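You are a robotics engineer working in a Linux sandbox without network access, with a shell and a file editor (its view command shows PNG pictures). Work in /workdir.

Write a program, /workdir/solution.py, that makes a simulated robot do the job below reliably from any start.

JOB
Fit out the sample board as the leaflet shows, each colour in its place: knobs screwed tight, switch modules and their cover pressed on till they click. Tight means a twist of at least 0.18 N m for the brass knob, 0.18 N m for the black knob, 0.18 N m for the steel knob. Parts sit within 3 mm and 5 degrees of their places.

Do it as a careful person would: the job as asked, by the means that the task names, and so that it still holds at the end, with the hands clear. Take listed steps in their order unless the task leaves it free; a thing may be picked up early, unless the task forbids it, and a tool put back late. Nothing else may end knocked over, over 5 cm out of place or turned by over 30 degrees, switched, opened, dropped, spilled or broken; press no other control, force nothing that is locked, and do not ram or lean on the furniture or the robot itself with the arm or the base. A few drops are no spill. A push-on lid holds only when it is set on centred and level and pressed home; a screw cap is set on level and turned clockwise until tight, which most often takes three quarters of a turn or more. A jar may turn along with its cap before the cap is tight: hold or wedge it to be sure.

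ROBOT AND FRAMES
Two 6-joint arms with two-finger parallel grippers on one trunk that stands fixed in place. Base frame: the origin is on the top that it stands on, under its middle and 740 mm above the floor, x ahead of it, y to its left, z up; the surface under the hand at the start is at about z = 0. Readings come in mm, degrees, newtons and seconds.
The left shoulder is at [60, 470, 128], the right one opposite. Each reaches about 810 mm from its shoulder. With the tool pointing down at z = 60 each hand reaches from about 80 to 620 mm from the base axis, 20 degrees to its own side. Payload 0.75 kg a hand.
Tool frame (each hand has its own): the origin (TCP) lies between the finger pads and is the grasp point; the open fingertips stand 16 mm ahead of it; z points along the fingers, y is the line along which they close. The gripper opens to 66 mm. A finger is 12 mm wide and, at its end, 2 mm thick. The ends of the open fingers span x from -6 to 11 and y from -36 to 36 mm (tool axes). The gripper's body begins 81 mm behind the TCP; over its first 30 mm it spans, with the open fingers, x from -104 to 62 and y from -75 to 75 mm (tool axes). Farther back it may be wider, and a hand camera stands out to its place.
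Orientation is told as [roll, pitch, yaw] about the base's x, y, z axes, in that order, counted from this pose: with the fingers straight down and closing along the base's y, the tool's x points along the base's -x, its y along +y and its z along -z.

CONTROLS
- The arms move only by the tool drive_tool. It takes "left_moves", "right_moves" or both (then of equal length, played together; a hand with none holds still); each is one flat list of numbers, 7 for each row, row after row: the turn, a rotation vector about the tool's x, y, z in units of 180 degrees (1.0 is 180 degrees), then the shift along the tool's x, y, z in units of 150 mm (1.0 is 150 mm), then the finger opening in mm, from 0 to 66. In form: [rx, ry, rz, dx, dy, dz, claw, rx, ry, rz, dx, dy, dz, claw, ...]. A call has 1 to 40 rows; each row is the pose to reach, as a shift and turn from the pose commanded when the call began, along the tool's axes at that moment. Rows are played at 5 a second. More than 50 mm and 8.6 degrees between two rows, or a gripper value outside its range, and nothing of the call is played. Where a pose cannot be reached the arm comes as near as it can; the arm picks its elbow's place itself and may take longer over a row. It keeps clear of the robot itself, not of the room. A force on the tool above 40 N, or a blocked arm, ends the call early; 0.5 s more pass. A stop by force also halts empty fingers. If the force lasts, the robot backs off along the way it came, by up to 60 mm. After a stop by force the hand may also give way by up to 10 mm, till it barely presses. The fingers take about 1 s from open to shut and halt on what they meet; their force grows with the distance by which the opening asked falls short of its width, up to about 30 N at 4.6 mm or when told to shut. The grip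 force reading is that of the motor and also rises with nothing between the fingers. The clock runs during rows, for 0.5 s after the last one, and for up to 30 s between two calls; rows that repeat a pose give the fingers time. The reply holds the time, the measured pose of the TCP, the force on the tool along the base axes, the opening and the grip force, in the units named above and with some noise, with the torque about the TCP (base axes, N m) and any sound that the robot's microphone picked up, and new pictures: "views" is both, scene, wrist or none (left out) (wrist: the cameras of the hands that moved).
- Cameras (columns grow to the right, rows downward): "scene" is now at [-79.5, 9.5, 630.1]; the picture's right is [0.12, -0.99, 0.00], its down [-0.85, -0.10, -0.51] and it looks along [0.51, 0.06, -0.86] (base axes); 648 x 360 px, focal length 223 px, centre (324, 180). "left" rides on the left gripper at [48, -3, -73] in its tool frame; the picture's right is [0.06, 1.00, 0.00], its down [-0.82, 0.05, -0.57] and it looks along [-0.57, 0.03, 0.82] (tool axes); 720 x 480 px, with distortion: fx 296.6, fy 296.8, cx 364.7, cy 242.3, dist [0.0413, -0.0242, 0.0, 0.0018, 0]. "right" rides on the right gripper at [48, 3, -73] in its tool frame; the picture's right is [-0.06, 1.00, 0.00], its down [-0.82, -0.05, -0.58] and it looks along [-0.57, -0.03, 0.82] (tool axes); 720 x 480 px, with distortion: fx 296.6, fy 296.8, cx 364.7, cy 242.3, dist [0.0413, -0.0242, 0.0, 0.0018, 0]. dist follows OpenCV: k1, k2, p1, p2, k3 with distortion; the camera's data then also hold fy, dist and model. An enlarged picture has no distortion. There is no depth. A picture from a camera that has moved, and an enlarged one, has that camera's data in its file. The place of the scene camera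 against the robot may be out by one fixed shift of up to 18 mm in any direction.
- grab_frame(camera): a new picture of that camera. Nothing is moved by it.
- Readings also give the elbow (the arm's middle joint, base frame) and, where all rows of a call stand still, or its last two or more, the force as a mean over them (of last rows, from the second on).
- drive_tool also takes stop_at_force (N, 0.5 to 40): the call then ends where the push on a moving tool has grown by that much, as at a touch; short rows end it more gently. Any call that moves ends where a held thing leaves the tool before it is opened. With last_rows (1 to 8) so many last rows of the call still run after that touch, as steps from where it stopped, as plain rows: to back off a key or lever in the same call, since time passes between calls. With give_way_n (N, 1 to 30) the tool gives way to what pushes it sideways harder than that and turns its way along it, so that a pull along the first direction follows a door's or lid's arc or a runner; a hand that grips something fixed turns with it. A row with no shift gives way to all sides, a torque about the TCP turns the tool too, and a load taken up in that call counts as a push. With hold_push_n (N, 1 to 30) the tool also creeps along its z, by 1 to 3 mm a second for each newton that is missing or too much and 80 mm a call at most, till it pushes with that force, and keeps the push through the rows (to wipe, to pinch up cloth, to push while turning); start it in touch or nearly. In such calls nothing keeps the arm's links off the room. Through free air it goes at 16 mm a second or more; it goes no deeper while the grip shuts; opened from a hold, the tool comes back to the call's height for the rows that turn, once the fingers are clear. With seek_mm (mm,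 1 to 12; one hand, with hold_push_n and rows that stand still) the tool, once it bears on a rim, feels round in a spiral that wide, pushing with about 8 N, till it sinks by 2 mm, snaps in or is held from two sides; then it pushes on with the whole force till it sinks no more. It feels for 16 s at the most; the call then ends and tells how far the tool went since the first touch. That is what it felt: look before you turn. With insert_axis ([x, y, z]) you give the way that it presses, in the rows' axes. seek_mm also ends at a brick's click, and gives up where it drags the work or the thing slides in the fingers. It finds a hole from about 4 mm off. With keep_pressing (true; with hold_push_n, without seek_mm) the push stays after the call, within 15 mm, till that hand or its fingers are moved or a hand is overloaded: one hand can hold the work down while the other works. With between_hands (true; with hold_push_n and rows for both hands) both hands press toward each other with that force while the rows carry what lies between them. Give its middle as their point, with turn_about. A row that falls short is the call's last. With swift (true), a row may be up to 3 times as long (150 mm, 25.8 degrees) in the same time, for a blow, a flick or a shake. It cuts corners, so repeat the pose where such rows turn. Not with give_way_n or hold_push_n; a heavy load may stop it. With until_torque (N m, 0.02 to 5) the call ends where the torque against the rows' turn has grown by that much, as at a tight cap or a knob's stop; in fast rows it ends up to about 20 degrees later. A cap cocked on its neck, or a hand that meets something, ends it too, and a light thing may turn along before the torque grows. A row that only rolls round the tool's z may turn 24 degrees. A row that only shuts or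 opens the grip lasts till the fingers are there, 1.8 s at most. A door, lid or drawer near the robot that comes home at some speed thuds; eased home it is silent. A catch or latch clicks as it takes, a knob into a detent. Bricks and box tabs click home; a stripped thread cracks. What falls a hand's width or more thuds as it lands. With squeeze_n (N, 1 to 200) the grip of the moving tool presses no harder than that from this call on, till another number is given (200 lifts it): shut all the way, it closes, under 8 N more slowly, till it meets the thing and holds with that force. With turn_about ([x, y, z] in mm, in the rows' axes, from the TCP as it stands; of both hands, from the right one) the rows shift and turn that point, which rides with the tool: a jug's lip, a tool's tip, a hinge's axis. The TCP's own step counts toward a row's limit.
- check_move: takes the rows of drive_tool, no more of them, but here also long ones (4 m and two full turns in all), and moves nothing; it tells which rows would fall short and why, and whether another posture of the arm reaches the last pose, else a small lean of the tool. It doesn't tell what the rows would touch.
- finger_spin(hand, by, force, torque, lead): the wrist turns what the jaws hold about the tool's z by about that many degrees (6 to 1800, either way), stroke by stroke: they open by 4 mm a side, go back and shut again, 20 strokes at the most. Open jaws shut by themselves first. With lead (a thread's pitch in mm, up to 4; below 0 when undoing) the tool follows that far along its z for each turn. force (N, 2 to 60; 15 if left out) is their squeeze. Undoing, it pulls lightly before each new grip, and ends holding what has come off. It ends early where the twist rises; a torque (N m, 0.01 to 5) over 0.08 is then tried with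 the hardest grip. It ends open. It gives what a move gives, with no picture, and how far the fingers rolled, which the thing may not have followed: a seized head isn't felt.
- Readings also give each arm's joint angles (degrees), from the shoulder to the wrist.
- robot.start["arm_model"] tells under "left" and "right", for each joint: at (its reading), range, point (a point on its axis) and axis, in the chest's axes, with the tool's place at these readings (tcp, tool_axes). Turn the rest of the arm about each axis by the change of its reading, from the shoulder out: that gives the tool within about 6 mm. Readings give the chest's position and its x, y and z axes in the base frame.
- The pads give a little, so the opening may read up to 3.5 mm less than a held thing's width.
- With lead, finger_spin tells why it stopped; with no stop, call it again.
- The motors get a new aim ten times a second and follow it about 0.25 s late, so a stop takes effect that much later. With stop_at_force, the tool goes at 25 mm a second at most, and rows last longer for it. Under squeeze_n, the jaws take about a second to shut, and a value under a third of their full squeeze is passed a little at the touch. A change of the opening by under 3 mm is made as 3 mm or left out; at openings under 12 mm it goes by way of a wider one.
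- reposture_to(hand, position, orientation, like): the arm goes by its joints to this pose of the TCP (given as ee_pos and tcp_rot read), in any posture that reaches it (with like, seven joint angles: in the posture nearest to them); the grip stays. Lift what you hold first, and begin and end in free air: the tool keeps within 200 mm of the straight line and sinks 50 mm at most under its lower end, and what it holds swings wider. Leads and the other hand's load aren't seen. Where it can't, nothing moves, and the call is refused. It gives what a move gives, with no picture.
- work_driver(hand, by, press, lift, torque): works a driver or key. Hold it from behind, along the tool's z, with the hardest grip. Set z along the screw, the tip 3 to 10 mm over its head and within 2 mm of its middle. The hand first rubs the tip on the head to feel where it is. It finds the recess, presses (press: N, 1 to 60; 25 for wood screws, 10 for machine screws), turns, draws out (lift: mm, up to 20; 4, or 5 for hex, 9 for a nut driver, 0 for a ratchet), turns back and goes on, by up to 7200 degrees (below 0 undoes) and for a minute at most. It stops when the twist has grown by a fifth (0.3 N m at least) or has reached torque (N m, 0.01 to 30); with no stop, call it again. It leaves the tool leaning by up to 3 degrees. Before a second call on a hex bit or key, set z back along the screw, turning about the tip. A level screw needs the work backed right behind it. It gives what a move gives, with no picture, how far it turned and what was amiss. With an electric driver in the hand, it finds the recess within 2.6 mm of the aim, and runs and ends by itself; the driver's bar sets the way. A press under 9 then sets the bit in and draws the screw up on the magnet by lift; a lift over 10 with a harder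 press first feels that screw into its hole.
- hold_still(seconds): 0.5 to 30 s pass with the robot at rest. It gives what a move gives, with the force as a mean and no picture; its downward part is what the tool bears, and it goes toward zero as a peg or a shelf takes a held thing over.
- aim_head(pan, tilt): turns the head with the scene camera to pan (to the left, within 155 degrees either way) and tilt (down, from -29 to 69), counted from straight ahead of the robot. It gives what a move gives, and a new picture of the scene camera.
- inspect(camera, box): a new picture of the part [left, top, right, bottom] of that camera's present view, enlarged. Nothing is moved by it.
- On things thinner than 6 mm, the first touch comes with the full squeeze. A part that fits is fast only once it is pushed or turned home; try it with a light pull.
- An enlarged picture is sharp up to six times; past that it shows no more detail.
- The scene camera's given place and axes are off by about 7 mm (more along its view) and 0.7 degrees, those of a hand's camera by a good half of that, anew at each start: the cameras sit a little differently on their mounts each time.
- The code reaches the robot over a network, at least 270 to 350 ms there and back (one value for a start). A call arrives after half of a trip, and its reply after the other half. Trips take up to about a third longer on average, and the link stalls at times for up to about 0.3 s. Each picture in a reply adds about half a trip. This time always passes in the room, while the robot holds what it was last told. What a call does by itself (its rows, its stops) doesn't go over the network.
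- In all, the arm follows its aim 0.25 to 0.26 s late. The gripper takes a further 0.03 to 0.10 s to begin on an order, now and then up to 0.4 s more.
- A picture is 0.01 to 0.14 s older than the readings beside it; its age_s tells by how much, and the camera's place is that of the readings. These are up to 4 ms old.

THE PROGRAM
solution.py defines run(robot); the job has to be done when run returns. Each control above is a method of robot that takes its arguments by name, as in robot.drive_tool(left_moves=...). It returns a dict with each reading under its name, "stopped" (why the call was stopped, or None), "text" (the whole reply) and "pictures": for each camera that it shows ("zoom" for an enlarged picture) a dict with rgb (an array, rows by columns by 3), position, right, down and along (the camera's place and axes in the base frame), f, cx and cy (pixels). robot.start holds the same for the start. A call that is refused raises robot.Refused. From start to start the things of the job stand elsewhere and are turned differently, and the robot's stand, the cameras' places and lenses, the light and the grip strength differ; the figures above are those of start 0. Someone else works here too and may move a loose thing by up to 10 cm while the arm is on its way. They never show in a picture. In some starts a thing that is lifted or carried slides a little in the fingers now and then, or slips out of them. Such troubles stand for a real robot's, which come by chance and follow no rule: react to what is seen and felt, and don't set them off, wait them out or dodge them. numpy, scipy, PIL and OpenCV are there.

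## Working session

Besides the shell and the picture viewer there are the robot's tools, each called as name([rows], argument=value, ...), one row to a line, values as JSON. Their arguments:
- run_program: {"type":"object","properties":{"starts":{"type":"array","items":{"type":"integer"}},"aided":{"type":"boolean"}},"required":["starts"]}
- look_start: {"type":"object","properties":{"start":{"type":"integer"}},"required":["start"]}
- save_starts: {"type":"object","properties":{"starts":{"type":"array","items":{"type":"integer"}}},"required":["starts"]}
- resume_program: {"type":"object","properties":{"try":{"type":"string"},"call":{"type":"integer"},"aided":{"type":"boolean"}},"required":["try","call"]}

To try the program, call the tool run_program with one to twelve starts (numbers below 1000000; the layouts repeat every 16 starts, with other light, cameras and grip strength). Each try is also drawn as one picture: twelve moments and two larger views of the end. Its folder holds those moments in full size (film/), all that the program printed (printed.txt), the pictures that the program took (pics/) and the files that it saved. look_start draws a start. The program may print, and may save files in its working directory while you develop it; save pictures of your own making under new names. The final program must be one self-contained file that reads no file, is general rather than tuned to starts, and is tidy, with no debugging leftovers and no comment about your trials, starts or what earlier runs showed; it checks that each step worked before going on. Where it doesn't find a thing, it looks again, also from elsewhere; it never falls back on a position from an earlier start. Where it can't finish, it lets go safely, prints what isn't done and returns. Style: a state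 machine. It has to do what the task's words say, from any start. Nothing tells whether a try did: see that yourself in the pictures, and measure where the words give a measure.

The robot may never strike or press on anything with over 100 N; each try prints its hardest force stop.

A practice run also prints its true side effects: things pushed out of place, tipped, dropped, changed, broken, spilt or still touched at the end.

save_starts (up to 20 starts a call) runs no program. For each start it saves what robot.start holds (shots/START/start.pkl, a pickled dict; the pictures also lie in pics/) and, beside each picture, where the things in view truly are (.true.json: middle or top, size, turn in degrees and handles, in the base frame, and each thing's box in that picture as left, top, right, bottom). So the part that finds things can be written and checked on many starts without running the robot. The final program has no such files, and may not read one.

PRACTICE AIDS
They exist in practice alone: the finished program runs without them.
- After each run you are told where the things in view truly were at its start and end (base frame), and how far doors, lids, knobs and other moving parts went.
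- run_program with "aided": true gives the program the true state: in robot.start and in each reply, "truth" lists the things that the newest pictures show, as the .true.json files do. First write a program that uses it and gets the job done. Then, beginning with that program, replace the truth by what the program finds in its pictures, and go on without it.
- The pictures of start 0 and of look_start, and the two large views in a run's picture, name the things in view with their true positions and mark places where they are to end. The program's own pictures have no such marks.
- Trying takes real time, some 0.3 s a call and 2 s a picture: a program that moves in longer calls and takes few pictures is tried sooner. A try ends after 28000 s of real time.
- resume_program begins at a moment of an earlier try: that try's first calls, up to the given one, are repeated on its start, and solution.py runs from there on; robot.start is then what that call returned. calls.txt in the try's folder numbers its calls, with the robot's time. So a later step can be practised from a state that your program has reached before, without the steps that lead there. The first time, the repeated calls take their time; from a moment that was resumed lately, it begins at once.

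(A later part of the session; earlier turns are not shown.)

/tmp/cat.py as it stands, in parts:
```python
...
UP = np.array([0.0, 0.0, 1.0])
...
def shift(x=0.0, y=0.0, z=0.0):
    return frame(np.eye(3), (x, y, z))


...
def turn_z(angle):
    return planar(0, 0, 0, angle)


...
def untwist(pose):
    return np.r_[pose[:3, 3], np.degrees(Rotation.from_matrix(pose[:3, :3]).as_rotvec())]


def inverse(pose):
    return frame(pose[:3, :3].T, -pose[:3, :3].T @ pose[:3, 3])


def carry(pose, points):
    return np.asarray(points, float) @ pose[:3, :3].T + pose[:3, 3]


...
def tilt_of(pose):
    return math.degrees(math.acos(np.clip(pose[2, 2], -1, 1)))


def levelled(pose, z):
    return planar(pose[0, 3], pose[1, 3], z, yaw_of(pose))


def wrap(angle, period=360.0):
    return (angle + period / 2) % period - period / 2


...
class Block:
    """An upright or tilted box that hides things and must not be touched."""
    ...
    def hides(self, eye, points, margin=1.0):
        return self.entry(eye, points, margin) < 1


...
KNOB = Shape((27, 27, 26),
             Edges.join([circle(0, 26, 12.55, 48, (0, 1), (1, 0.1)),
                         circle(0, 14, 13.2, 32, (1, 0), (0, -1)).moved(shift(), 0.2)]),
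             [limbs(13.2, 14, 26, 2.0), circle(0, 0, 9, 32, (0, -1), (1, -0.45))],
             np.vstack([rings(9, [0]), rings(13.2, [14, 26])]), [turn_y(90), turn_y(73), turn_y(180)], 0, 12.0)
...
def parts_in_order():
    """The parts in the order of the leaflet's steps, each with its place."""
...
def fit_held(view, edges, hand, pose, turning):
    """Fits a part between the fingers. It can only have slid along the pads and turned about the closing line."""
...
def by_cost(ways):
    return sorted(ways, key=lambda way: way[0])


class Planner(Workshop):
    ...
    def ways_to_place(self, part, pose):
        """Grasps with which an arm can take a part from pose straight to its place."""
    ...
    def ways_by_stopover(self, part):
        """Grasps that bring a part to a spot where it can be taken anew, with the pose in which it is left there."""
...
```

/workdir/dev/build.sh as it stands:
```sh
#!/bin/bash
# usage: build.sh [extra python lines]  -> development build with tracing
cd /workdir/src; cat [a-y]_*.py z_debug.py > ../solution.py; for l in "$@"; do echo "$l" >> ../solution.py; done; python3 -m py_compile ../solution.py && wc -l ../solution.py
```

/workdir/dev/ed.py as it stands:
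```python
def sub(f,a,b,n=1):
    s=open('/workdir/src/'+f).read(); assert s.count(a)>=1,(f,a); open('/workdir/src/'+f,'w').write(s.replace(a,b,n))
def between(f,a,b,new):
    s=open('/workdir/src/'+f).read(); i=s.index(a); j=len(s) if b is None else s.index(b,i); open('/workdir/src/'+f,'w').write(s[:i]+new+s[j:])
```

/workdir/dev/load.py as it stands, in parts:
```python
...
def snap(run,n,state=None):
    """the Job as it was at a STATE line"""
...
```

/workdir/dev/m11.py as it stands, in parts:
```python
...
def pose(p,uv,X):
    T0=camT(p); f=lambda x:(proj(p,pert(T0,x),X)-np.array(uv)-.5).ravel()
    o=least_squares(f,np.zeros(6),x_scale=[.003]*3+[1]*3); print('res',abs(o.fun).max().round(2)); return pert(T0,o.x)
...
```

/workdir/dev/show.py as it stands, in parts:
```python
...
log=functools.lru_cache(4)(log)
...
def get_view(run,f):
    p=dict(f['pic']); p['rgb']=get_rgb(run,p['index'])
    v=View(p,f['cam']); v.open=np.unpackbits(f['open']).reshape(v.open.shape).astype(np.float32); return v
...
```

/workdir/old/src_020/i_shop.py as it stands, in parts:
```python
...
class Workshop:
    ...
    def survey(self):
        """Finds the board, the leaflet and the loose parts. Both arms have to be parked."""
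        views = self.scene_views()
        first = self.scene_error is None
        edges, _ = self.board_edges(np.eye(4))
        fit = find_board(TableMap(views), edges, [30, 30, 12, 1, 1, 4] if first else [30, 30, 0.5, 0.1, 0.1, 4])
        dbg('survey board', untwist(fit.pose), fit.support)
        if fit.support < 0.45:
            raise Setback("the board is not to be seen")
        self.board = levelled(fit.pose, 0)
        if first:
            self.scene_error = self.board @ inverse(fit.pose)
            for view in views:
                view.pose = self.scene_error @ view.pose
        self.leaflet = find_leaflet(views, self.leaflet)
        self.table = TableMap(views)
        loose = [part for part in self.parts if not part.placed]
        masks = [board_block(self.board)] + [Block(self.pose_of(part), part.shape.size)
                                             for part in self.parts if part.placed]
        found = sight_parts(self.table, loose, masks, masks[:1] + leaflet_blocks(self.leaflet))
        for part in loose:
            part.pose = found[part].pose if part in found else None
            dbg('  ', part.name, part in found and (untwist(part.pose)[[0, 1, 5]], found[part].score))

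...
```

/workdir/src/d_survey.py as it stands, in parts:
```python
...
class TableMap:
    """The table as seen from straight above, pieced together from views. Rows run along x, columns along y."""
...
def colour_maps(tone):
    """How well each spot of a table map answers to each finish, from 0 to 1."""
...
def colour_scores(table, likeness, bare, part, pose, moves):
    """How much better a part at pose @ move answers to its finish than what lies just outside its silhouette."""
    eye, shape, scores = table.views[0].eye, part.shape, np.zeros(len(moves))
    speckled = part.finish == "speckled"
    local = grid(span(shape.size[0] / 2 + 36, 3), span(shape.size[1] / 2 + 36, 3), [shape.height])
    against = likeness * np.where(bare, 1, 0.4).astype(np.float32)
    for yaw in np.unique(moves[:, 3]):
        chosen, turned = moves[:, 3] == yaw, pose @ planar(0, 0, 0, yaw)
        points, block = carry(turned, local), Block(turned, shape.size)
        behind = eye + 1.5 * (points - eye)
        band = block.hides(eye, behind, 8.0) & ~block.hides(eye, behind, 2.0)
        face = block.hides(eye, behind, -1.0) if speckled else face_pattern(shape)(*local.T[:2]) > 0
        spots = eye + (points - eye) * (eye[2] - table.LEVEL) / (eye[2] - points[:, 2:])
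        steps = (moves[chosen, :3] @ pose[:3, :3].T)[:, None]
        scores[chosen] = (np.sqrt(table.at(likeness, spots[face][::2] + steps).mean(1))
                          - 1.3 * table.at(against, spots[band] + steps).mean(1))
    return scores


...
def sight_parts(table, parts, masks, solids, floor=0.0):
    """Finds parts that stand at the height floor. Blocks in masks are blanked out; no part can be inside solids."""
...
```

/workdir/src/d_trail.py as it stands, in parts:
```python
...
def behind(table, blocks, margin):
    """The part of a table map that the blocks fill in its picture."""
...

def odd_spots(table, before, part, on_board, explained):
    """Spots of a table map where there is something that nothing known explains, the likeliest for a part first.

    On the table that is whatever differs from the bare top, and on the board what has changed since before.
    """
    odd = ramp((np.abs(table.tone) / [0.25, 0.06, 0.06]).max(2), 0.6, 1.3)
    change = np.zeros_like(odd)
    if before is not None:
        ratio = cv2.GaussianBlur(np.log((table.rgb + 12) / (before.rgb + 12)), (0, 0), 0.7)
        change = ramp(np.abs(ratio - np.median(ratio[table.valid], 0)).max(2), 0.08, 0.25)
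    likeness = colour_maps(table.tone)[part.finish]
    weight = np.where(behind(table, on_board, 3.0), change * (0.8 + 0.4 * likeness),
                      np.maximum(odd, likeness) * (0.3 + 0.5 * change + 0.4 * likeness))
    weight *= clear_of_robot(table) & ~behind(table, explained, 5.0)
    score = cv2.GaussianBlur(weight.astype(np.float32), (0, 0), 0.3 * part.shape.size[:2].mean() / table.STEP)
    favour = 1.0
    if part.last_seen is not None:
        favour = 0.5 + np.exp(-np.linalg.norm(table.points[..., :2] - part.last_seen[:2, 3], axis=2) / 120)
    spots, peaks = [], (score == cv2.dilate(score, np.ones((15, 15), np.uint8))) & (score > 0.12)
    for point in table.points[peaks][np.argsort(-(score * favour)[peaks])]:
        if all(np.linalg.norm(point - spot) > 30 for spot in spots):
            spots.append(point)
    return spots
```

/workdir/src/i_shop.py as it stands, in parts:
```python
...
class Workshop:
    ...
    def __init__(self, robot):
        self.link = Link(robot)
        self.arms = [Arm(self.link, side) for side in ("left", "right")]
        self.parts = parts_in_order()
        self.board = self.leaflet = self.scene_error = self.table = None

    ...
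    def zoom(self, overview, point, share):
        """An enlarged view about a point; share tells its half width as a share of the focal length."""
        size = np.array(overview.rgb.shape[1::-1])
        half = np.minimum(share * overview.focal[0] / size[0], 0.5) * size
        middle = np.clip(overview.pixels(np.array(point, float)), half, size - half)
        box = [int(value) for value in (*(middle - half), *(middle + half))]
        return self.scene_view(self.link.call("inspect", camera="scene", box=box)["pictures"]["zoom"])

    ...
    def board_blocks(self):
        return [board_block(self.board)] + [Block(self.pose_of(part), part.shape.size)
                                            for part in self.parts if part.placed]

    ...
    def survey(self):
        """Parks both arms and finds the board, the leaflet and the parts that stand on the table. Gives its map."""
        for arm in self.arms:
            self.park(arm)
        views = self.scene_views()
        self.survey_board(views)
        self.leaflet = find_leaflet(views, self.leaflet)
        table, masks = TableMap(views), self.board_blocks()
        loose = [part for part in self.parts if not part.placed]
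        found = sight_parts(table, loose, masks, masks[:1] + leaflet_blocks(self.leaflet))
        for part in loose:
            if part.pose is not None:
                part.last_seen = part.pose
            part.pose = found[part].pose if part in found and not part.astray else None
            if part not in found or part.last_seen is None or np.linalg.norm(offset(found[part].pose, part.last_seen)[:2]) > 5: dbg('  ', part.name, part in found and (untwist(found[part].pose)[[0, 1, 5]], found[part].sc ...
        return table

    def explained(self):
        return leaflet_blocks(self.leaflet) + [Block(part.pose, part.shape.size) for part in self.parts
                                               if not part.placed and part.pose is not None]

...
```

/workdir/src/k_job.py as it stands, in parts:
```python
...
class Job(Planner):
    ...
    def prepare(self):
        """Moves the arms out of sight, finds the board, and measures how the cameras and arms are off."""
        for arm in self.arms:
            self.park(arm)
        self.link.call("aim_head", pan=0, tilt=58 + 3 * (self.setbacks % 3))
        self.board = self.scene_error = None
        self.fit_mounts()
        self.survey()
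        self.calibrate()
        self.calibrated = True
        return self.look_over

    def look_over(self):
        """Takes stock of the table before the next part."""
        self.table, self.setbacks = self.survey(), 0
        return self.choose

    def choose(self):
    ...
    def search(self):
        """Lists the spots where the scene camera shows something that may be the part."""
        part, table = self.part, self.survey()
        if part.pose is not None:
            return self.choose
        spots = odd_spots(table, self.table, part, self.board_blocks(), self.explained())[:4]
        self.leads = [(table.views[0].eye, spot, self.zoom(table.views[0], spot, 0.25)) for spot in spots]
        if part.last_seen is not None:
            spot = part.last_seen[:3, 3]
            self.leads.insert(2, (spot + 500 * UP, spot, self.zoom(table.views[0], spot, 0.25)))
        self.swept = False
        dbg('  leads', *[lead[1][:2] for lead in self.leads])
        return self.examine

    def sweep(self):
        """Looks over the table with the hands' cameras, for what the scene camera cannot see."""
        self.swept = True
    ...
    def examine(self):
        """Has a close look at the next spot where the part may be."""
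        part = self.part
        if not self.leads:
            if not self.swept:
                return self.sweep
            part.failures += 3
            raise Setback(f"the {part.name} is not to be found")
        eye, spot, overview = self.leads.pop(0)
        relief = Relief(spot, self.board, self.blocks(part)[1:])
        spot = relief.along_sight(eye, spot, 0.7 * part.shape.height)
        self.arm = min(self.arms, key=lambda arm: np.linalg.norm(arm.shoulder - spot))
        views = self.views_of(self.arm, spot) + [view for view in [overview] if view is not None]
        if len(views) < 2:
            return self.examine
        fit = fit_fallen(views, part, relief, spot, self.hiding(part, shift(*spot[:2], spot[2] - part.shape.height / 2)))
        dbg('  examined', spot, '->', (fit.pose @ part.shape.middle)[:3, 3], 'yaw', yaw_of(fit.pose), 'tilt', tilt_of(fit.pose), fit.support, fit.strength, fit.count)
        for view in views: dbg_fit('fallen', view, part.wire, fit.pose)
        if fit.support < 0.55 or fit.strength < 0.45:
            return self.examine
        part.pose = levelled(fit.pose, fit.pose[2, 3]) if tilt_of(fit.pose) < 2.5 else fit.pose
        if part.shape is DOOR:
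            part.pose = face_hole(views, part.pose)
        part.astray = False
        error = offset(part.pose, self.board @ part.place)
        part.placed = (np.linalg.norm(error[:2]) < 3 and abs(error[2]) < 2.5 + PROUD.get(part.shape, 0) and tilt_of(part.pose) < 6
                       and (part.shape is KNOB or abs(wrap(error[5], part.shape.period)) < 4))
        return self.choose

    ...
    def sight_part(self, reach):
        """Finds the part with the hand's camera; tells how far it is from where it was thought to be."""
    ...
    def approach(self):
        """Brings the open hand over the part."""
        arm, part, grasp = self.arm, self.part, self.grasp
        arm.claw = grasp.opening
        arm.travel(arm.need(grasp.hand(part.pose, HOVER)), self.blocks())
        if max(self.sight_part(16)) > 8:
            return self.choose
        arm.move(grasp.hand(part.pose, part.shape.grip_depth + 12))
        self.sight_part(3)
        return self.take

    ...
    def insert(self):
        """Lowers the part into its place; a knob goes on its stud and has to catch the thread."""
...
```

```bash
cd /workdir/dev && cat > h2.py <<'E'
from show import *
PARTS={p.name:p for p in parts_in_order()}
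for run in sys.argv[1:]:
  L=log(run); prev=None; worst=0
  for f in L['fits']:
    if f['tag']!='held': continue
    part=PARTS[f['part']]; v=get_view(run,f); v.open[4:-4,4:-4]=1
    c=[c for c in L['calls'] if c['n']<=f['n'] and 'left_ee_pos' in c][-1]; side='left' if abs(np.array(c['left_ee_pos'])-f['pose'][:3,3]).sum()<abs(np.array(c['right_ee_pos'])-f['pose'][:3,3]).sum() else 'right'
    hand=f['cam']@inverse(L['arms'][side=='right'][0]); held=inverse(hand)@f['pose']
    if prev and prev[0]==f['part'] and f['n']-prev[2]<6:
        r=fit_held(v,part.edges,hand,hand@prev[1],part.shape is not KNOB)
        ch=untwist(inverse(prev[1])@held); d=untwist(inverse(f['pose'])@r.pose)
        if np.abs(ch).max()>2 or np.abs(d).max()>0.7 or r.support<.6: print(run,f['n'],f['part'][:12],'old change',ch,'new-old',d,'%.2f'%r.support)
    prev=(f['part'],held,f['n'])
E
python3 h2.py 020_start3{3,5,8} 020_start4{0,3}
```

```text
020_start33 96 marble sampl old change [-0.4  -0.   -2.42 -0.01  1.47  0.11] new-old [ 0.   -0.    0.   -0.   -0.01 -0.  ] 0.96
020_start33 291 green door old change [-0.54  0.01 -5.61  0.02  1.94  0.12] new-old [-0. -0.  0.  0.  0. -0.] 0.96
020_start33 472 black knob old change [ 0.01 -0.1   0.11 -0.07  0.21 -0.  ] new-old [-1.06 -0.07  0.65  0.09 -0.51  0.01] 0.83
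020_start33 475 black knob old change [ 0.15 -0.05 -0.21  0.02  0.12  0.  ] new-old [-0.94 -0.05  0.5   0.   -0.26  0.01] 0.95
020_start35 73 marble sampl old change [-1.72 -0.05 -7.39 -0.    7.3  -0.16] new-old [-0.    0.   -0.    0.01  0.01  0.  ] 1.00
020_start38 394 white door old change [-0.68  0.13  0.84 -0.05  0.76  0.03] new-old [1.68 0.12 4.49 0.02 7.39 0.  ] 0.79
020_start38 399 white door old change [ 2.01 -0.06 -2.64  0.02 -2.19 -0.02] new-old [-0.06  0.19  7.12 -0.05  9.55  0.03] 0.79
020_start38 404 white door old change [-0.59  0.06  0.85 -0.01  0.68 -0.02] new-old [ 0.45  0.13  6.28 -0.04  8.86  0.06] 0.76
020_start38 409 white door old change [-0.87  0.04  1.19 -0.01  0.99 -0.03] new-old [ 1.24  0.09  5.09 -0.04  7.86  0.1 ] 0.77
020_start38 414 white door old change [ 0.97 -0.13 -1.3   0.02 -1.08  0.01] new-old [ 0.39  0.22  6.39 -0.07  8.93  0.09] 0.76
020_start38 419 white door old change [ 0.21 -0.03 -0.3   0.01 -0.24  0.08] new-old [ 0.2   0.25  6.68 -0.05  9.13  0.01] 0.76
020_start38 424 white door old change [ 0.45 -0.12 -0.65 -0.01 -0.52  0.02] new-old [-0.18  0.38  7.34 -0.01  9.73  0.  ] 0.78
020_start38 429 white door old change [-0.97  0.33  1.41 -0.05  1.14 -0.1 ] new-old [0.66 0.05 5.94 0.02 8.57 0.1 ] 0.77
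020_start38 434 white door old change [ 0.04  0.08 -0.04  0.02 -0.04  0.07] new-old [ 0.63 -0.03  5.99 -0.06  8.62  0.03] 0.77
020_start38 439 white door old change [ 1.15 -0.31 -1.62  0.01 -1.32 -0.03] new-old [-0.35  0.28  7.63 -0.06  9.94  0.07] 0.77
020_start38 444 white door old change [-1.33  0.22  1.95 -0.03  1.58 -0.08] new-old [ 0.84  0.05  5.68 -0.01  8.35  0.15] 0.77
020_start38 449 white door old change [ 0.18  0.02 -0.25 -0.01 -0.2   0.04] new-old [ 0.67  0.03  5.95 -0.01  8.61  0.09] 0.79
020_start38 454 white door old change [ 0.02  0.04 -0.01  0.03 -0.02 -0.  ] new-old [ 0.65 -0.    5.94 -0.07  8.58  0.12] 0.77
020_start38 459 white door old change [-0.43 -0.1   0.56 -0.01  0.48  0.01] new-old [ 1.03  0.1   5.39 -0.06  8.08  0.11] 0.76
020_start38 464 white door old change [ 0.32  0.12 -0.4  -0.01 -0.35 -0.03] new-old [ 0.74 -0.02  5.79 -0.04  8.45  0.13] 0.76
020_start38 469 white door old change [-0.8  -0.17  1.05  0.02  0.88  0.07] new-old [ 1.47  0.15  4.77 -0.07  7.59  0.06] 0.76
020_start38 474 white door old change [ 1.68 -0.14 -2.22  0.03 -1.84  0.04] new-old [ 0.03  0.3   6.97 -0.08  9.38  0.03] 0.76
020_start38 479 white door old change [-1.    0.23  1.42 -0.05  1.15 -0.06] new-old [ 0.91  0.06  5.57 -0.    8.22  0.1 ] 0.76
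020_start40 460 black knob old change [-0.27 -0.05 -0.11  0.01  0.22  0.  ] new-old [-0.74 -0.01  1.01 -0.   -2.55 -0.01] 0.93
020_start40 788 switch cover old change [-0.34 -0.04 -3.23 -0.07  1.8  -0.23] new-old [-0. -0.  0.  0.  0. -0.] 0.89
020_start43 534 black knob old change [-0.01  0.01  0.07  0.01  0.1  -0.  ] new-old [-1.22 -0.13  0.81  0.04 -0.31  0.02] 0.83
020_start43 561 black knob old change [ 0.02 -0.   -0.07 -0.04 -0.17  0.  ] new-old [-0.73  0.17  1.25  0.03 -3.27  0.01] 0.88
020_start43 564 black knob old change [ 0.05 -0.02 -0.2   0.    0.1   0.  ] new-old [-0.76  0.1   0.31 -0.03 -0.22 -0.  ] 0.82
```

```bash
cd /workdir/dev && cat > p1.py <<'E'
from show import *
def job_at(run,k=0):
    L=log(run); ks=[k for k in L['snaps'] if k[1]=='choose']; job=snap(run,*ks[k])
    for p,q in zip(job.parts,parts_in_order()): p.edges,p.wire=q.edges,q.wire
    for a in job.arms: a.load=None
    return job
def lying(shape,tumble,x,y,yaw,floor=0):
    P=turn_z(yaw)@tumble@inverse(shape.middle); return shift(x,y,floor-carry(P,shape.hull)[:,2].min())@P
if __name__=='__main__':
  rng=np.random.default_rng(1)
  for run in sys.argv[1:]:
    job=job_at(run); o=[]
    for p in job.parts:
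        t=time.time(); w=job.ways_to_place(p,p.pose); s=''
        if not w or w[0][0]>25: w+=job.ways_by_stopover(p); s='*'
        w=by_cost(w); o.append(f"{w[0][0]:.0f}{w[0][1].arm.side[0]}{s}({time.time()-t:.0f})" if w else p.name+' NONE')
    print(run,*o)
    for p in (job.parts[0],job.parts[7],job.parts[10]):
        keep=p.pose
        for tb in p.shape.tumbles:
            p.pose=lying(p.shape,tb,*keep[:2,3],rng.uniform(0,360)); t=time.time()
            w=job.ways_to_place(p,p.pose); w2=job.ways_by_stopover(p)
            print('   ',p.name,round(tilt_of(tb)),len(w),len(w2),w2 and (round(w2[0][0]),w2[0][1].lean,w2[0][1].spin,w2[0][2][:3,3],round(tilt_of(w2[0][2]))),round(time.time()-t,1))
        p.pose=keep
E
python3 p1.py 020_start3{3,5,8} 020_start43
```

```text
020_start33 30r*(0) 0l(0) 0r(0) 0r(0) 2l(0) 28l*(2) green door NONE 0l(0) 0l(0) 10l(0) 1r(0) 6r(0) 1r(0)
    marble sample 90 0 19 (60, (0, 54), 180, array([350.55,  28.79,  32.2 ]), 12) 0.9
    brass knob 90 0 13 (174, (0, -90), 0, array([433.34, 308.83,  13.2 ]), 90) 0.7
    brass knob 73 0 16 (56, (0, -54), 0, array([440.04, 322.7 ,   1.87]), 12) 1.4
    brass knob 180 0 0 [] 0.9
    far switch module 85 0 24 (63, (0, -54), 0, array([ 359.96, -302.81,    3.12]), 12) 1.0
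    far switch module 86 0 23 (77, (0, 54), 90, array([ 359.96, -302.81,    2.49]), 12) 1.1
    far switch module 180 0 1 (233, (0, 144), 180, array([ 366.44, -311.53,   23.22]), 102) 0.3
020_start35 15r(0) 1r(0) 32r*(2) 1r(0) 3l(0) 4l(0) green door NONE 1l(0) 1l(0) steel knob NONE 0r(0) 1r(0) 32r*(1)
    marble sample 90 0 30 (51, (0, 54), 180, array([ 241.86, -154.49,   32.2 ]), 12) 1.2
    brass knob 90 0 23 (58, (0, -54), 0, array([297.3 , 279.98,   1.87]), 12) 1.8
    brass knob 73 0 24 (47, (0, -46), 0, array([299.09, 279.99,   0.63]), 4) 1.9
    brass knob 180 0 1 (246, (0, -144), 60, array([252.72, 180.09,  18.32]), 102) 1.9
    far switch module 85 0 14 (161, (0, 70), 180, array([ 333.5 , -299.91,   18.  ]), 90) 0.8
    far switch module 86 0 13 (64, (0, -54), 270, array([ 317.19, -300.02,    2.49]), 12) 0.5
    far switch module 180 0 0 [] 0.4
020_start38 24r*(1) 25r*(0) 35r*(1) 0r(0) 10l(0) 38l*(1) 34l*(0) 0l(0) 0l(0) 7l(0) 1r(0) 1r(0) 0r(0)
    marble sample 90 0 42 (168, (0, 70), 180, array([164.97, -11.32,  25.  ]), 90) 2.0
    brass knob 90 0 17 (163, (0, 70), 180, array([273.  , 300.04,  13.2 ]), 90) 0.9
    brass knob 73 0 24 (42, (0, -38), 0, array([260., 300.,   0.]), 0) 2.1
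    brass knob 180 0 0 [] 1.4
    far switch module 85 0 23 (164, (0, 70), 180, array([ 293.5 , -319.95,   18.  ]), 90) 1.2
    far switch module 86 0 23 (172, (0, -70), 270, array([ 273.21, -308.33,   14.  ]), 90) 1.2
    far switch module 180 0 12 (244, (0, -144), 0, array([ 273.36, -308.59,   23.22]), 102) 0.8
020_start43 5r(0) 5r(0) 0r(0) 0r(0) 1l(0) white door NONE 37r*(1) 0l(0) 30l*(2) 31l*(1) 2r(0) 1r(0) 6r(0)
    marble sample 90 0 42 (67, (0, 54), 180, array([342.53,  19.52,  32.2 ]), 12) 1.6
    brass knob 90 0 18 (163, (0, 70), 180, array([326.49, 328.74,  13.2 ]), 90) 1.1
    brass knob 73 0 24 (41, (0, -38), 0, array([320., 340.,   0.]), 0) 2.1
    brass knob 180 0 12 (223, (0, -144), 0, array([346.36, 351.01,  18.32]), 102) 1.2
    far switch module 85 0 24 (54, (0, -46), 0, array([ 440.  , -320.94,    1.05]), 4) 0.7
    far switch module 86 0 16 (176, (0, 90), 90, array([ 433.26, -308.3 ,   14.  ]), 90) 1.3
    far switch module 180 0 0 [] 0.9
```

```bash
cd /workdir && cat > /tmp/e.py <<'E'
import sys; sys.path.insert(0,'/workdir/dev')
from ed import *
sub('d_survey.py','''        behind = eye + 1.5 * (points - eye)
        band = block.hides(eye, behind, 8.0) & ~block.hides(eye, behind, 2.0)
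        face = block.hides(eye, behind, -1.0) if speckled''','''        beyond = eye + 1.5 * (points - eye)
        band = block.hides(eye, beyond, 8.0) & ~block.hides(eye, beyond, 2.0)
        face = block.hides(eye, beyond, -1.0) if speckled''')
sub('d_trail.py','''def odd_spots(''','''def likeliest(table, parts, pose):
    """Which of some parts of one shape has the colour that a table map shows at a pose."""
    maps, spot = colour_maps(table.tone), behind(table, [Block(pose, parts[0].shape.size)], -3.0)
    return max(parts, key=lambda part: maps[part.finish][spot].sum())


def odd_spots(''')
sub('i_shop.py','''        self.board = self.leaflet = self.scene_error = self.table = None''','''        self.board = self.leaflet = self.scene_error = self.table = self.table_before = None''')
sub('i_shop.py','''that stand on the table. Gives its map."""''','''that stand on the table."""''')
sub('i_shop.py','''        table, masks = TableMap(views), self.board_blocks()''','''        self.table, masks = TableMap(views), self.board_blocks()''')
sub('i_shop.py','''sight_parts(table, loose''','''sight_parts(self.table, loose''')
sub('i_shop.py','''        return table

''','''
''')
sub('k_job.py','''        self.table, self.setbacks = self.survey(), 0
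''','''        self.survey()
        self.table_before, self.setbacks = self.table, 0
''')
sub('k_job.py','''        part, table = self.part, self.survey()
        if part.pose is not None:
            return self.choose
        spots = odd_spots(table, self.table, part, self.board_blocks(), self.explained())[:4]
        self.leads = [(table.views[0].eye, spot, self.zoom(table.views[0], spot, 0.25)) for spot in spots]
        if part.last_seen is not None:
            spot = part.last_seen[:3, 3]
            self.leads.insert(2, (spot + 500 * UP, spot, self.zoom(table.views[0], spot, 0.25)))
''','''        self.survey()
        part, overview = self.part, self.table.views[0]
        if part.pose is not None:
            return self.choose
        spots = odd_spots(self.table, self.table_before, part, self.board_blocks(), self.explained())[:4]
        self.leads = [(overview.eye, spot, self.zoom(overview, spot, 0.25)) for spot in spots]
        if part.last_seen is not None:
            spot = part.last_seen[:3, 3]
            self.leads.insert(2, (spot + 500 * UP, spot, self.zoom(overview, spot, 0.25)))
''')
sub('k_job.py','''            return self.examine
        part.pose = levelled(fit''','''            return self.examine
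        missing = [one for one in self.parts if one.shape is part.shape and one.pose is None and not one.placed]
        part = likeliest(self.table, missing, fit.pose)
        part.pose = levelled(fit''')
sub('k_job.py','''abs(wrap(error[5], part.shape.period)) < 4))
        return self.choose''','''abs(wrap(error[5], part.shape.period)) < 4))
        return self.choose if part is self.part else self.examine''')
sub('k_job.py','''        if max(self.sight_part(16)) > 8:
            return self.choose''','''        if max(self.sight_part(16)) > 8:
            part.failures += 1
            return self.choose''')
E
python3 /tmp/e.py && dev/build.sh
```

```text
2384 ../solution.py
```

run_program(starts=[32,33,34,35,37,38,41,42,44,45,46,47], aided=true)

```text
start 32: the program ran to its end; ended at 1874 s after 951 calls; force stops 0; side effects: none; picture: runs/021_start32/film.png
truly, at the start (base frame, mm): marble sample middle [529.0, -302.0, 10.0], turned 63.0 degrees; granite sample middle [140.0, 41.0, 10.0], turned -173.0 degrees; limestone sample middle [177.0, -358.0, 10.0], turned -46.0 degrees; terrazzo sample middle [540.0, -432.0, 10.0], turned -75.0 degrees; blue door sample middle [130.0, 283.0, 9.0], turned 103.0 degrees; white door sample middle [446.0, 315.0, 9.0], turned -105.0 degrees; green door sample middle [264.0, 321.0, 9.0], turned -69.0 degrees; brass knob middle [253.0, 399.0, 13.0], turned -167.0 degrees; black knob middle [396.0, 456.0, 13.0], turned 111.0 degrees; steel knob middle [366.0, 398.0, 13.0], turned 176.0 degrees; switch module middle [289.0, -298.0, 14.0], turned 3.0 degrees; switch module middle [523.0, -132.0, 14.0], turned 163.0 degrees; switch cover middle [403.0, -233.0, 5.0], turned 92.0 degrees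; sample board middle [360.0, 35.0, 23.0], turned -90.0 degrees; leaflet middle [654.0, 35.0, 133.0], turned -90.0 degrees
truly, at the end (base frame, mm): marble sample middle [289.0, 161.0, 31.0], turned 91.0 degrees; granite sample middle [290.0, 76.0, 31.0], turned -179.0 degrees; limestone sample middle [292.0, -8.0, 31.0], turned -89.0 degrees; terrazzo sample middle [293.0, -94.0, 31.0], turned -89.0 degrees; blue door sample middle [395.0, 163.0, 30.0], turned -89.0 degrees; white door sample middle [396.0, 78.0, 30.0], turned -89.0 degrees; green door sample middle [397.0, -7.0, 30.0], turned -89.0 degrees; brass knob middle [375.0, 163.0, 52.0], turned -175.0 degrees; black knob middle [376.0, 78.0, 52.0], turned 95.0 degrees; steel knob middle [378.0, -7.0, 52.0], turned 160.0 degrees; switch module middle [418.0, -92.0, 32.0], turned 91.0 degrees; switch module middle [381.0, -92.0, 32.0], turned -89.0 degrees; switch cover middle [399.0, -92.0, 32.0], turned 91.0 degrees
The sample board is fitted out.

start 33: the program ran to its end; ended at 2805 s after 1278 calls; force stops 0; side effects: none; picture: runs/021_start33/film.png
truly, at the start (base frame, mm): marble sample middle [397.0, -199.0, 10.0], turned -50.0 degrees; granite sample middle [148.0, -32.0, 10.0], turned 162.0 degrees; limestone sample middle [209.0, -205.0, 10.0], turned -153.0 degrees; terrazzo sample middle [425.0, -354.0, 10.0], turned -59.0 degrees; blue door sample middle [345.0, 407.0, 9.0], turned 38.0 degrees; white door sample middle [103.0, 68.0, 9.0], turned 3.0 degrees; green door sample middle [307.0, 291.0, 9.0], turned -109.0 degrees; brass knob middle [562.0, 418.0, 13.0], turned -32.0 degrees; black knob middle [412.0, 247.0, 13.0], turned 76.0 degrees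; steel knob middle [166.0, 295.0, 13.0], turned -97.0 degrees; switch module middle [473.0, -219.0, 14.0], turned 143.0 degrees; switch module middle [321.0, -235.0, 14.0], turned -145.0 degrees; switch cover middle [261.0, -350.0, 5.0], turned 169.0 degrees; sample board middle [360.0, 35.0, 23.0], turned -90.0 degrees; leaflet middle [604.0, 56.0, 133.0], turned -92.0 degrees
truly, at the end (base frame, mm): marble sample middle [284.0, 172.0, 31.0], turned -87.0 degrees; granite sample middle [288.0, 86.0, 31.0], turned -178.0 degrees; limestone sample middle [292.0, 1.0, 31.0], turned -177.0 degrees; terrazzo sample middle [296.0, -84.0, 31.0], turned -87.0 degrees; blue door sample middle [389.0, 176.0, 30.0], turned -87.0 degrees; white door sample middle [394.0, 92.0, 30.0], turned -87.0 degrees; green door sample middle [398.0, 6.0, 30.0], turned -87.0 degrees; brass knob middle [370.0, 176.0, 52.0], turned -52.0 degrees; black knob middle [374.0, 91.0, 52.0], turned 127.0 degrees; steel knob middle [166.0, 295.0, 13.0], turned -97.0 degrees; switch module middle [473.0, -219.0, 14.0], turned 143.0 degrees; switch module middle [321.0, -235.0, 14.0], turned -145.0 degrees; switch cover middle [261.0, -350.0, 5.0], turned 169.0 degrees
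bring: the left arm was stopped: stopped in row 9 (left hand): the held thing left the tool; the commanded pose is now the measured one
insert: the blue door does not go in
insert: the blue door does not go in
insert: the blue door does not go in
insert: the blue door does not go in
insert: the blue door does not go in
insert: the blue door does not go in
insert: the blue door does not go in
check: the black knob does not sit in its place
bring: the left arm was stopped: stopped in row 5 (left hand): the held thing left the tool; the commanded pose is now the measured one
check: the black knob does not sit in its place
check: the black knob does not sit in its place
Not done: black knob, steel knob, far switch module, near switch module, switch cover

start 34: the program ran to its end; ended at 1876 s after 974 calls; force stops 0; side effects: none; picture: runs/021_start34/film.png
truly, at the start (base frame, mm): marble sample middle [352.0, -368.0, 10.0], turned 107.0 degrees; granite sample middle [42.0, -97.0, 10.0], turned 146.0 degrees; limestone sample middle [54.0, -185.0, 10.0], turned 32.0 degrees; terrazzo sample middle [259.0, -484.0, 10.0], turned 23.0 degrees; blue door sample middle [83.0, 296.0, 9.0], turned 5.0 degrees; white door sample middle [325.0, 196.0, 9.0], turned -96.0 degrees; green door sample middle [211.0, 392.0, 9.0], turned -82.0 degrees; brass knob middle [425.0, 242.0, 13.0], turned 164.0 degrees; black knob middle [105.0, 196.0, 13.0], turned -109.0 degrees; steel knob middle [420.0, 99.0, 13.0], turned 176.0 degrees; switch module middle [412.0, -172.0, 14.0], turned -105.0 degrees; switch module middle [517.0, -477.0, 14.0], turned -130.0 degrees; switch cover middle [460.0, -360.0, 5.0], turned 87.0 degrees; sample board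 middle [260.0, -65.0, 23.0], turned -90.0 degrees; leaflet middle [554.0, -65.0, 133.0], turned -90.0 degrees
truly, at the end (base frame, mm): marble sample middle [189.0, 62.0, 31.0], turned 91.0 degrees; granite sample middle [191.0, -22.0, 31.0], turned -179.0 degrees; limestone sample middle [193.0, -107.0, 31.0], turned 1.0 degrees; terrazzo sample middle [194.0, -193.0, 31.0], turned 1.0 degrees; blue door sample middle [295.0, 65.0, 30.0], turned -89.0 degrees; white door sample middle [297.0, -21.0, 30.0], turned -89.0 degrees; green door sample middle [298.0, -105.0, 30.0], turned -89.0 degrees; brass knob middle [275.0, 64.0, 52.0], turned 137.0 degrees; black knob middle [277.0, -21.0, 52.0], turned -162.0 degrees; steel knob middle [278.0, -106.0, 52.0], turned -150.0 degrees; switch module middle [281.0, -191.0, 32.0], turned 91.0 degrees; switch module middle [318.0, -190.0, 32.0], turned -89.0 degrees; switch cover middle [300.0, -190.0, 32.0], turned 91.0 degrees
The sample board is fitted out.

start 35: the simulator could not run this start; take another

start 37: the program ran to its end; ended at 2078 s after 1042 calls; force stops 0; side effects: none; picture: runs/021_start37/film.png
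truly, at the start (base frame, mm): marble sample middle [547.0, -396.0, 10.0], turned -73.0 degrees; granite sample middle [443.0, -214.0, 10.0], turned -103.0 degrees; limestone sample middle [118.0, -192.0, 10.0], turned 121.0 degrees; terrazzo sample middle [287.0, -231.0, 10.0], turned -75.0 degrees; blue door sample middle [142.0, 321.0, 9.0], turned -165.0 degrees; white door sample middle [421.0, 323.0, 9.0], turned -85.0 degrees; green door sample middle [270.0, 284.0, 9.0], turned -89.0 degrees; brass knob middle [519.0, 326.0, 13.0], turned -149.0 degrees; black knob middle [297.0, 382.0, 13.0], turned -115.0 degrees; steel knob middle [555.0, 413.0, 13.0], turned 105.0 degrees; switch module middle [343.0, -420.0, 14.0], turned 33.0 degrees; switch module middle [215.0, -295.0, 14.0], turned -156.0 degrees; switch cover middle [586.0, -243.0, 5.0], turned -158.0 degrees; sample board middle [360.0, 35.0, 23.0], turned -90.0 degrees; leaflet middle [624.0, 55.0, 133.0], turned -96.0 degrees
truly, at the end (base frame, mm): marble sample middle [289.0, 162.0, 31.0], turned -89.0 degrees; granite sample middle [291.0, 76.0, 31.0], turned 1.0 degrees; limestone sample middle [292.0, -9.0, 31.0], turned 91.0 degrees; terrazzo sample middle [294.0, -93.0, 31.0], turned -89.0 degrees; blue door sample middle [395.0, 163.0, 30.0], turned -89.0 degrees; white door sample middle [397.0, 78.0, 30.0], turned -89.0 degrees; green door sample middle [398.0, -7.0, 30.0], turned -89.0 degrees; brass knob middle [375.0, 163.0, 52.0], turned 143.0 degrees; black knob middle [377.0, 78.0, 52.0], turned -126.0 degrees; steel knob middle [378.0, -7.0, 52.0], turned 81.0 degrees; switch module middle [381.0, -92.0, 32.0], turned 91.0 degrees; switch module middle [418.0, -92.0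, 32.0], turned -89.0 degrees; switch cover middle [399.0, -92.0, 32.0], turned -90.0 degrees
approach: the marble sample is not where it was
insert: a pose is out of the left hand's reach
The sample board is fitted out.

start 38: the program ran to its end; ended at 2229 s after 1096 calls; force stops 0; side effects: none; picture: runs/021_start38/film.png
truly, at the start (base frame, mm): marble sample middle [141.0, -145.0, 10.0], turned 8.0 degrees; granite sample middle [287.0, -210.0, 10.0], turned 6.0 degrees; limestone sample middle [602.0, -277.0, 10.0], turned 165.0 degrees; terrazzo sample middle [374.0, -329.0, 10.0], turned 92.0 degrees; blue door sample middle [376.0, 304.0, 9.0], turned 62.0 degrees; white door sample middle [566.0, 301.0, 9.0], turned 160.0 degrees; green door sample middle [58.0, 247.0, 9.0], turned 138.0 degrees; brass knob middle [369.0, 441.0, 13.0], turned 2.0 degrees; black knob middle [468.0, 333.0, 13.0], turned -94.0 degrees; steel knob middle [275.0, 372.0, 13.0], turned -147.0 degrees; switch module middle [547.0, -372.0, 14.0], turned -12.0 degrees; switch module middle [506.0, -316.0, 14.0], turned -178.0 degrees; switch cover middle [159.0, -251.0, 5.0], turned 113.0 degrees; sample board middle [360.0, 35.0, 23.0], turned -90.0 degrees; leaflet middle [610.0, 8.0, 133.0], turned -84.0 degrees
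truly, at the end (base frame, mm): marble sample middle [287.0, 162.0, 31.0], turned 1.0 degrees; granite sample middle [288.0, 77.0, 31.0], turned 1.0 degrees; limestone sample middle [289.0, -9.0, 31.0], turned -89.0 degrees; terrazzo sample middle [291.0, -93.0, 31.0], turned 91.0 degrees; blue door sample middle [393.0, 163.0, 30.0], turned -89.0 degrees; white door sample middle [395.0, 78.0, 30.0], turned -89.0 degrees; green door sample middle [396.0, -6.0, 30.0], turned -89.0 degrees; brass knob middle [373.0, 163.0, 52.0], turned -7.0 degrees; black knob middle [375.0, 78.0, 52.0], turned -100.0 degrees; steel knob middle [376.0, -7.0, 52.0], turned -154.0 degrees; switch module middle [378.0, -92.0, 32.0], turned -89.0 degrees; switch module middle [415.0, -91.0, 32.0], turned -89.0 degrees; switch cover middle [397.0, -92.0, 32.0], turned 91.0 degrees
approach: the marble sample is not where it was
screw: the fingers do not get down beside the knob
The sample board is fitted out.

start 41: the program ran to its end; ended at 2056 s after 955 calls; force stops 0; side effects: none; picture: runs/021_start41/film.png
truly, at the start (base frame, mm): marble sample middle [159.0, -28.0, 10.0], turned -58.0 degrees; granite sample middle [72.0, -285.0, 10.0], turned 40.0 degrees; limestone sample middle [486.0, -342.0, 10.0], turned 95.0 degrees; terrazzo sample middle [464.0, -491.0, 10.0], turned -28.0 degrees; blue door sample middle [302.0, 275.0, 9.0], turned 14.0 degrees; white door sample middle [520.0, 270.0, 9.0], turned 111.0 degrees; green door sample middle [482.0, 424.0, 9.0], turned 144.0 degrees; brass knob middle [394.0, 397.0, 13.0], turned -37.0 degrees; black knob middle [532.0, 185.0, 13.0], turned 166.0 degrees; steel knob middle [201.0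, 59.0, 13.0], turned 89.0 degrees; switch module middle [225.0, -444.0, 14.0], turned -130.0 degrees; switch module middle [576.0, -357.0, 14.0], turned -51.0 degrees; switch cover middle [181.0, -293.0, 5.0], turned 168.0 degrees; sample board middle [360.0, -15.0, 23.0], turned -90.0 degrees; leaflet middle [636.0, -61.0, 133.0], turned -91.0 degrees
truly, at the end (base frame, mm): marble sample middle [291.0, 110.0, 31.0], turned -90.0 degrees; granite sample middle [292.0, 25.0, 31.0], turned 0.0 degrees; limestone sample middle [291.0, -59.0, 31.0], turned -180.0 degrees; terrazzo sample middle [291.0, -145.0, 31.0], turned 0.0 degrees; blue door sample middle [397.0, 111.0, 30.0], turned -90.0 degrees; white door sample middle [397.0, 26.0, 30.0], turned -90.0 degrees; green door sample middle [397.0, -59.0, 30.0], turned -90.0 degrees; brass knob middle [377.0, 111.0, 52.0], turned -45.0 degrees; black knob middle [377.0, 26.0, 52.0], turned 100.0 degrees; steel knob middle [377.0, -59.0, 52.0], turned 160.0 degrees; switch module middle [379.0, -144.0, 32.0], turned -90.0 degrees; switch module middle [416.0, -144.0, 32.0], turned 90.0 degrees; switch cover middle [398.0, -144.0, 32.0], turned 90.0 degrees
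The sample board is fitted out.

start 42: the simulator could not run this start; take another

start 44: the program ran to its end; ended at 2311 s after 1117 calls; force stops 0; side effects: none; picture: runs/021_start44/film.png
truly, at the start (base frame, mm): marble sample middle [470.0, -456.0, 10.0], turned -66.0 degrees; granite sample middle [474.0, -368.0, 10.0], turned 89.0 degrees; limestone sample middle [285.0, -376.0, 10.0], turned -106.0 degrees; terrazzo sample middle [315.0, -230.0, 10.0], turned -98.0 degrees; blue door sample middle [394.0, 288.0, 9.0], turned 69.0 degrees; white door sample middle [433.0, 446.0, 9.0], turned 174.0 degrees; green door sample middle [133.0, 75.0, 9.0], turned -20.0 degrees; brass knob middle [163.0, 347.0, 13.0], turned -99.0 degrees; black knob middle [279.0, 387.0, 13.0], turned -15.0 degrees; steel knob middle [597.0, 361.0, 13.0], turned -58.0 degrees; switch module middle [187.0, -102.0, 14.0], turned -68.0 degrees; switch module middle [655.0, -276.0, 14.0], turned -163.0 degrees; switch cover middle [433.0, -239.0, 5.0], turned -170.0 degrees; sample board middle [360.0, 35.0, 23.0], turned -90.0 degrees; leaflet middle [633.0, 1.0, 133.0], turned -85.0 degrees
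truly, at the end (base frame, mm): marble sample middle [289.0, 159.0, 31.0], turned -90.0 degrees; granite sample middle [289.0, 75.0, 31.0], turned 90.0 degrees; limestone sample middle [289.0, -11.0, 31.0], turned -90.0 degrees; terrazzo sample middle [289.0, -95.0, 31.0], turned -90.0 degrees; blue door sample middle [395.0, 159.0, 30.0], turned -90.0 degrees; white door sample middle [395.0, 74.0, 30.0], turned -90.0 degrees; green door sample middle [394.0, -12.0, 30.0], turned -90.0 degrees; brass knob middle [375.0, 159.0, 52.0], turned -67.0 degrees; black knob middle [375.0, 74.0, 52.0], turned -42.0 degrees; steel knob middle [375.0, -11.0, 52.0], turned -154.0 degrees; switch module middle [187.0, -102.0, 14.0], turned -68.0 degrees; switch module middle [655.0, -276.0, 14.0], turned -163.0 degrees; switch cover middle [433.0, -239.0, 5.0], turned -170.0 degrees
insert: the steel knob does not go in
choose: the far switch module cannot be reached
choose: the far switch module cannot be reached
choose: the far switch module cannot be reached
choose: the far switch module cannot be reached
choose: the far switch module cannot be reached
choose: the far switch module cannot be reached
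choose: the far switch module cannot be reached
choose: the far switch module cannot be reached
choose: the far switch module cannot be reached
choose: the far switch module cannot be reached
Not done: far switch module, near switch module, switch cover

start 45: the program ran to its end; ended at 1918 s after 960 calls; force stops 0; side effects: none; picture: runs/021_start45/film.png
truly, at the start (base frame, mm): marble sample middle [421.0, -342.0, 10.0], turned 91.0 degrees; granite sample middle [155.0, -23.0, 10.0], turned 96.0 degrees; limestone sample middle [445.0, -423.0, 10.0], turned -70.0 degrees; terrazzo sample middle [134.0, -123.0, 10.0], turned -168.0 degrees; blue door sample middle [217.0, 382.0, 9.0], turned -75.0 degrees; white door sample middle [421.0, 315.0, 9.0], turned -21.0 degrees; green door sample middle [303.0, 278.0, 9.0], turned -103.0 degrees; brass knob middle [353.0, 434.0, 13.0], turned -121.0 degrees; black knob middle [540.0, 273.0, 13.0], turned -109.0 degrees; steel knob middle [649.0, 275.0, 13.0], turned 5.0 degrees; switch module middle [200.0, -103.0, 14.0], turned -20.0 degrees; switch module middle [210.0, -220.0, 14.0], turned 69.0 degrees; switch cover middle [402.0, -228.0, 5.0], turned -52.0 degrees; sample board middle [360.0, 35.0, 23.0], turned -90.0 degrees; leaflet middle [622.0, -28.0, 133.0], turned -84.0 degrees
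truly, at the end (base frame, mm): marble sample middle [290.0, 161.0, 31.0], turned 91.0 degrees; granite sample middle [291.0, 77.0, 31.0], turned 91.0 degrees; limestone sample middle [292.0, -8.0, 31.0], turned -89.0 degrees; terrazzo sample middle [293.0, -94.0, 31.0], turned -179.0 degrees; blue door sample middle [396.0, 163.0, 30.0], turned -89.0 degrees; white door sample middle [398.0, 78.0, 30.0], turned -89.0 degrees; green door sample middle [399.0, -7.0, 30.0], turned -89.0 degrees; brass knob middle [376.0, 163.0, 52.0], turned -129.0 degrees; black knob middle [377.0, 78.0, 52.0], turned 142.0 degrees; steel knob middle [378.0, -7.0, 52.0], turned -125.0 degrees; switch module middle [418.0, -92.0, 32.0], turned -89.0 degrees; switch module middle [381.0, -92.0, 32.0], turned 91.0 degrees; switch cover middle [400.0, -92.0, 32.0], turned -89.0 degrees
The sample board is fitted out.

start 46: the program ran to its end; ended at 2363 s after 1166 calls; force stops 0; side effects: none; picture: runs/021_start46/film.png
truly, at the start (base frame, mm): marble sample middle [392.0, -375.0, 10.0], turned 44.0 degrees; granite sample middle [141.0, -100.0, 10.0], turned -48.0 degrees; limestone sample middle [203.0, -319.0, 10.0], turned 122.0 degrees; terrazzo sample middle [504.0, -523.0, 10.0], turned -62.0 degrees; blue door sample middle [159.0, 250.0, 9.0], turned 35.0 degrees; white door sample middle [456.0, 191.0, 9.0], turned -32.0 degrees; green door sample middle [128.0, 11.0, 9.0], turned -146.0 degrees; brass knob middle [322.0, 243.0, 13.0], turned 95.0 degrees; black knob middle [408.0, 301.0, 13.0], turned -130.0 degrees; steel knob middle [256.0, 303.0, 13.0], turned -177.0 degrees; switch module middle [297.0, -538.0, 14.0], turned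 128.0 degrees; switch module middle [425.0, -456.0, 14.0], turned -78.0 degrees; switch cover middle [536.0, -315.0, 5.0], turned 176.0 degrees; sample board middle [360.0, -65.0, 23.0], turned -90.0 degrees
truly, at the end (base frame, mm): marble sample middle [290.0, 60.0, 31.0], turned 91.0 degrees; granite sample middle [292.0, -24.0, 31.0], turned -89.0 degrees; limestone sample middle [292.0, -109.0, 31.0], turned 91.0 degrees; terrazzo sample middle [293.0, -195.0, 31.0], turned -90.0 degrees; blue door sample middle [397.0, 61.0, 30.0], turned -89.0 degrees; white door sample middle [397.0, -24.0, 30.0], turned -89.0 degrees; green door sample middle [398.0, -108.0, 30.0], turned -89.0 degrees; brass knob middle [377.0, 61.0, 52.0], turned 87.0 degrees; black knob middle [378.0, -24.0, 52.0], turned -167.0 degrees; steel knob middle [378.0, -109.0, 52.0], turned -92.0 degrees; switch module middle [381.0, -194.0, 32.0], turned 91.0 degrees; switch module middle [418.0, -193.0, 32.0], turned -89.0 degrees; switch cover middle [399.0, -193.0, 32.0], turned -89.0 degrees
bring: the right arm was stopped: stopped in row 12 (right hand): the held thing left the tool; the commanded pose is now the measured one
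bring: the right arm was stopped: stopped in row 8 (right hand): the held thing left the tool; the commanded pose is now the measured one
approach: a pose is out of the right hand's reach
screw: a pose is out of the left hand's reach
The sample board is fitted out.

start 47: the program ran to its end; ended at 2048 s after 980 calls; force stops 0; side effects: none; picture: runs/021_start47/film.png
truly, at the start (base frame, mm): marble sample middle [273.0, -434.0, 10.0], turned 46.0 degrees; granite sample middle [143.0, -307.0, 10.0], turned 71.0 degrees; limestone sample middle [267.0, -230.0, 10.0], turned 137.0 degrees; terrazzo sample middle [274.0, -321.0, 10.0], turned -171.0 degrees; blue door sample middle [266.0, 405.0, 9.0], turned -38.0 degrees; white door sample middle [510.0, 313.0, 9.0], turned 107.0 degrees; green door sample middle [196.0, 289.0, 9.0], turned -88.0 degrees; brass knob middle [108.0, 248.0, 13.0], turned 43.0 degrees; black knob middle [424.0, 34.0, 13.0], turned 5.0 degrees; steel knob middle [303.0, 251.0, 13.0], turned 179.0 degrees; switch module middle [-6.0, -310.0, 14.0], turned -127.0 degrees; switch module middle [416.0, -59.0, 14.0], turned 72.0 degrees; switch cover middle [417.0, -364.0, 5.0], turned -130.0 degrees; sample board middle [260.0, 35.0, 23.0], turned -90.0 degrees; leaflet middle [554.0, 35.0, 133.0], turned -90.0 degrees
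truly, at the end (base frame, mm): marble sample middle [191.0, 162.0, 31.0], turned 91.0 degrees; granite sample middle [192.0, 76.0, 31.0], turned 90.0 degrees; limestone sample middle [193.0, -8.0, 31.0], turned -179.0 degrees; terrazzo sample middle [194.0, -93.0, 31.0], turned -179.0 degrees; blue door sample middle [298.0, 163.0, 30.0], turned -89.0 degrees; white door sample middle [298.0, 78.0, 30.0], turned -90.0 degrees; green door sample middle [298.0, -7.0, 30.0], turned -89.0 degrees; brass knob middle [277.0, 163.0, 52.0], turned 35.0 degrees; black knob middle [278.0, 78.0, 52.0], turned -101.0 degrees; steel knob middle [279.0, -7.0, 52.0], turned 170.0 degrees; switch module middle [318.0, -92.0, 32.0], turned 90.0 degrees; switch module middle [281.0, -92.0, 32.0], turned -89.0 degrees; switch cover middle [300.0, -92.0, 32.0], turned -90.0 degrees
approach: the granite sample is not where it was
The sample board is fitted out.
```

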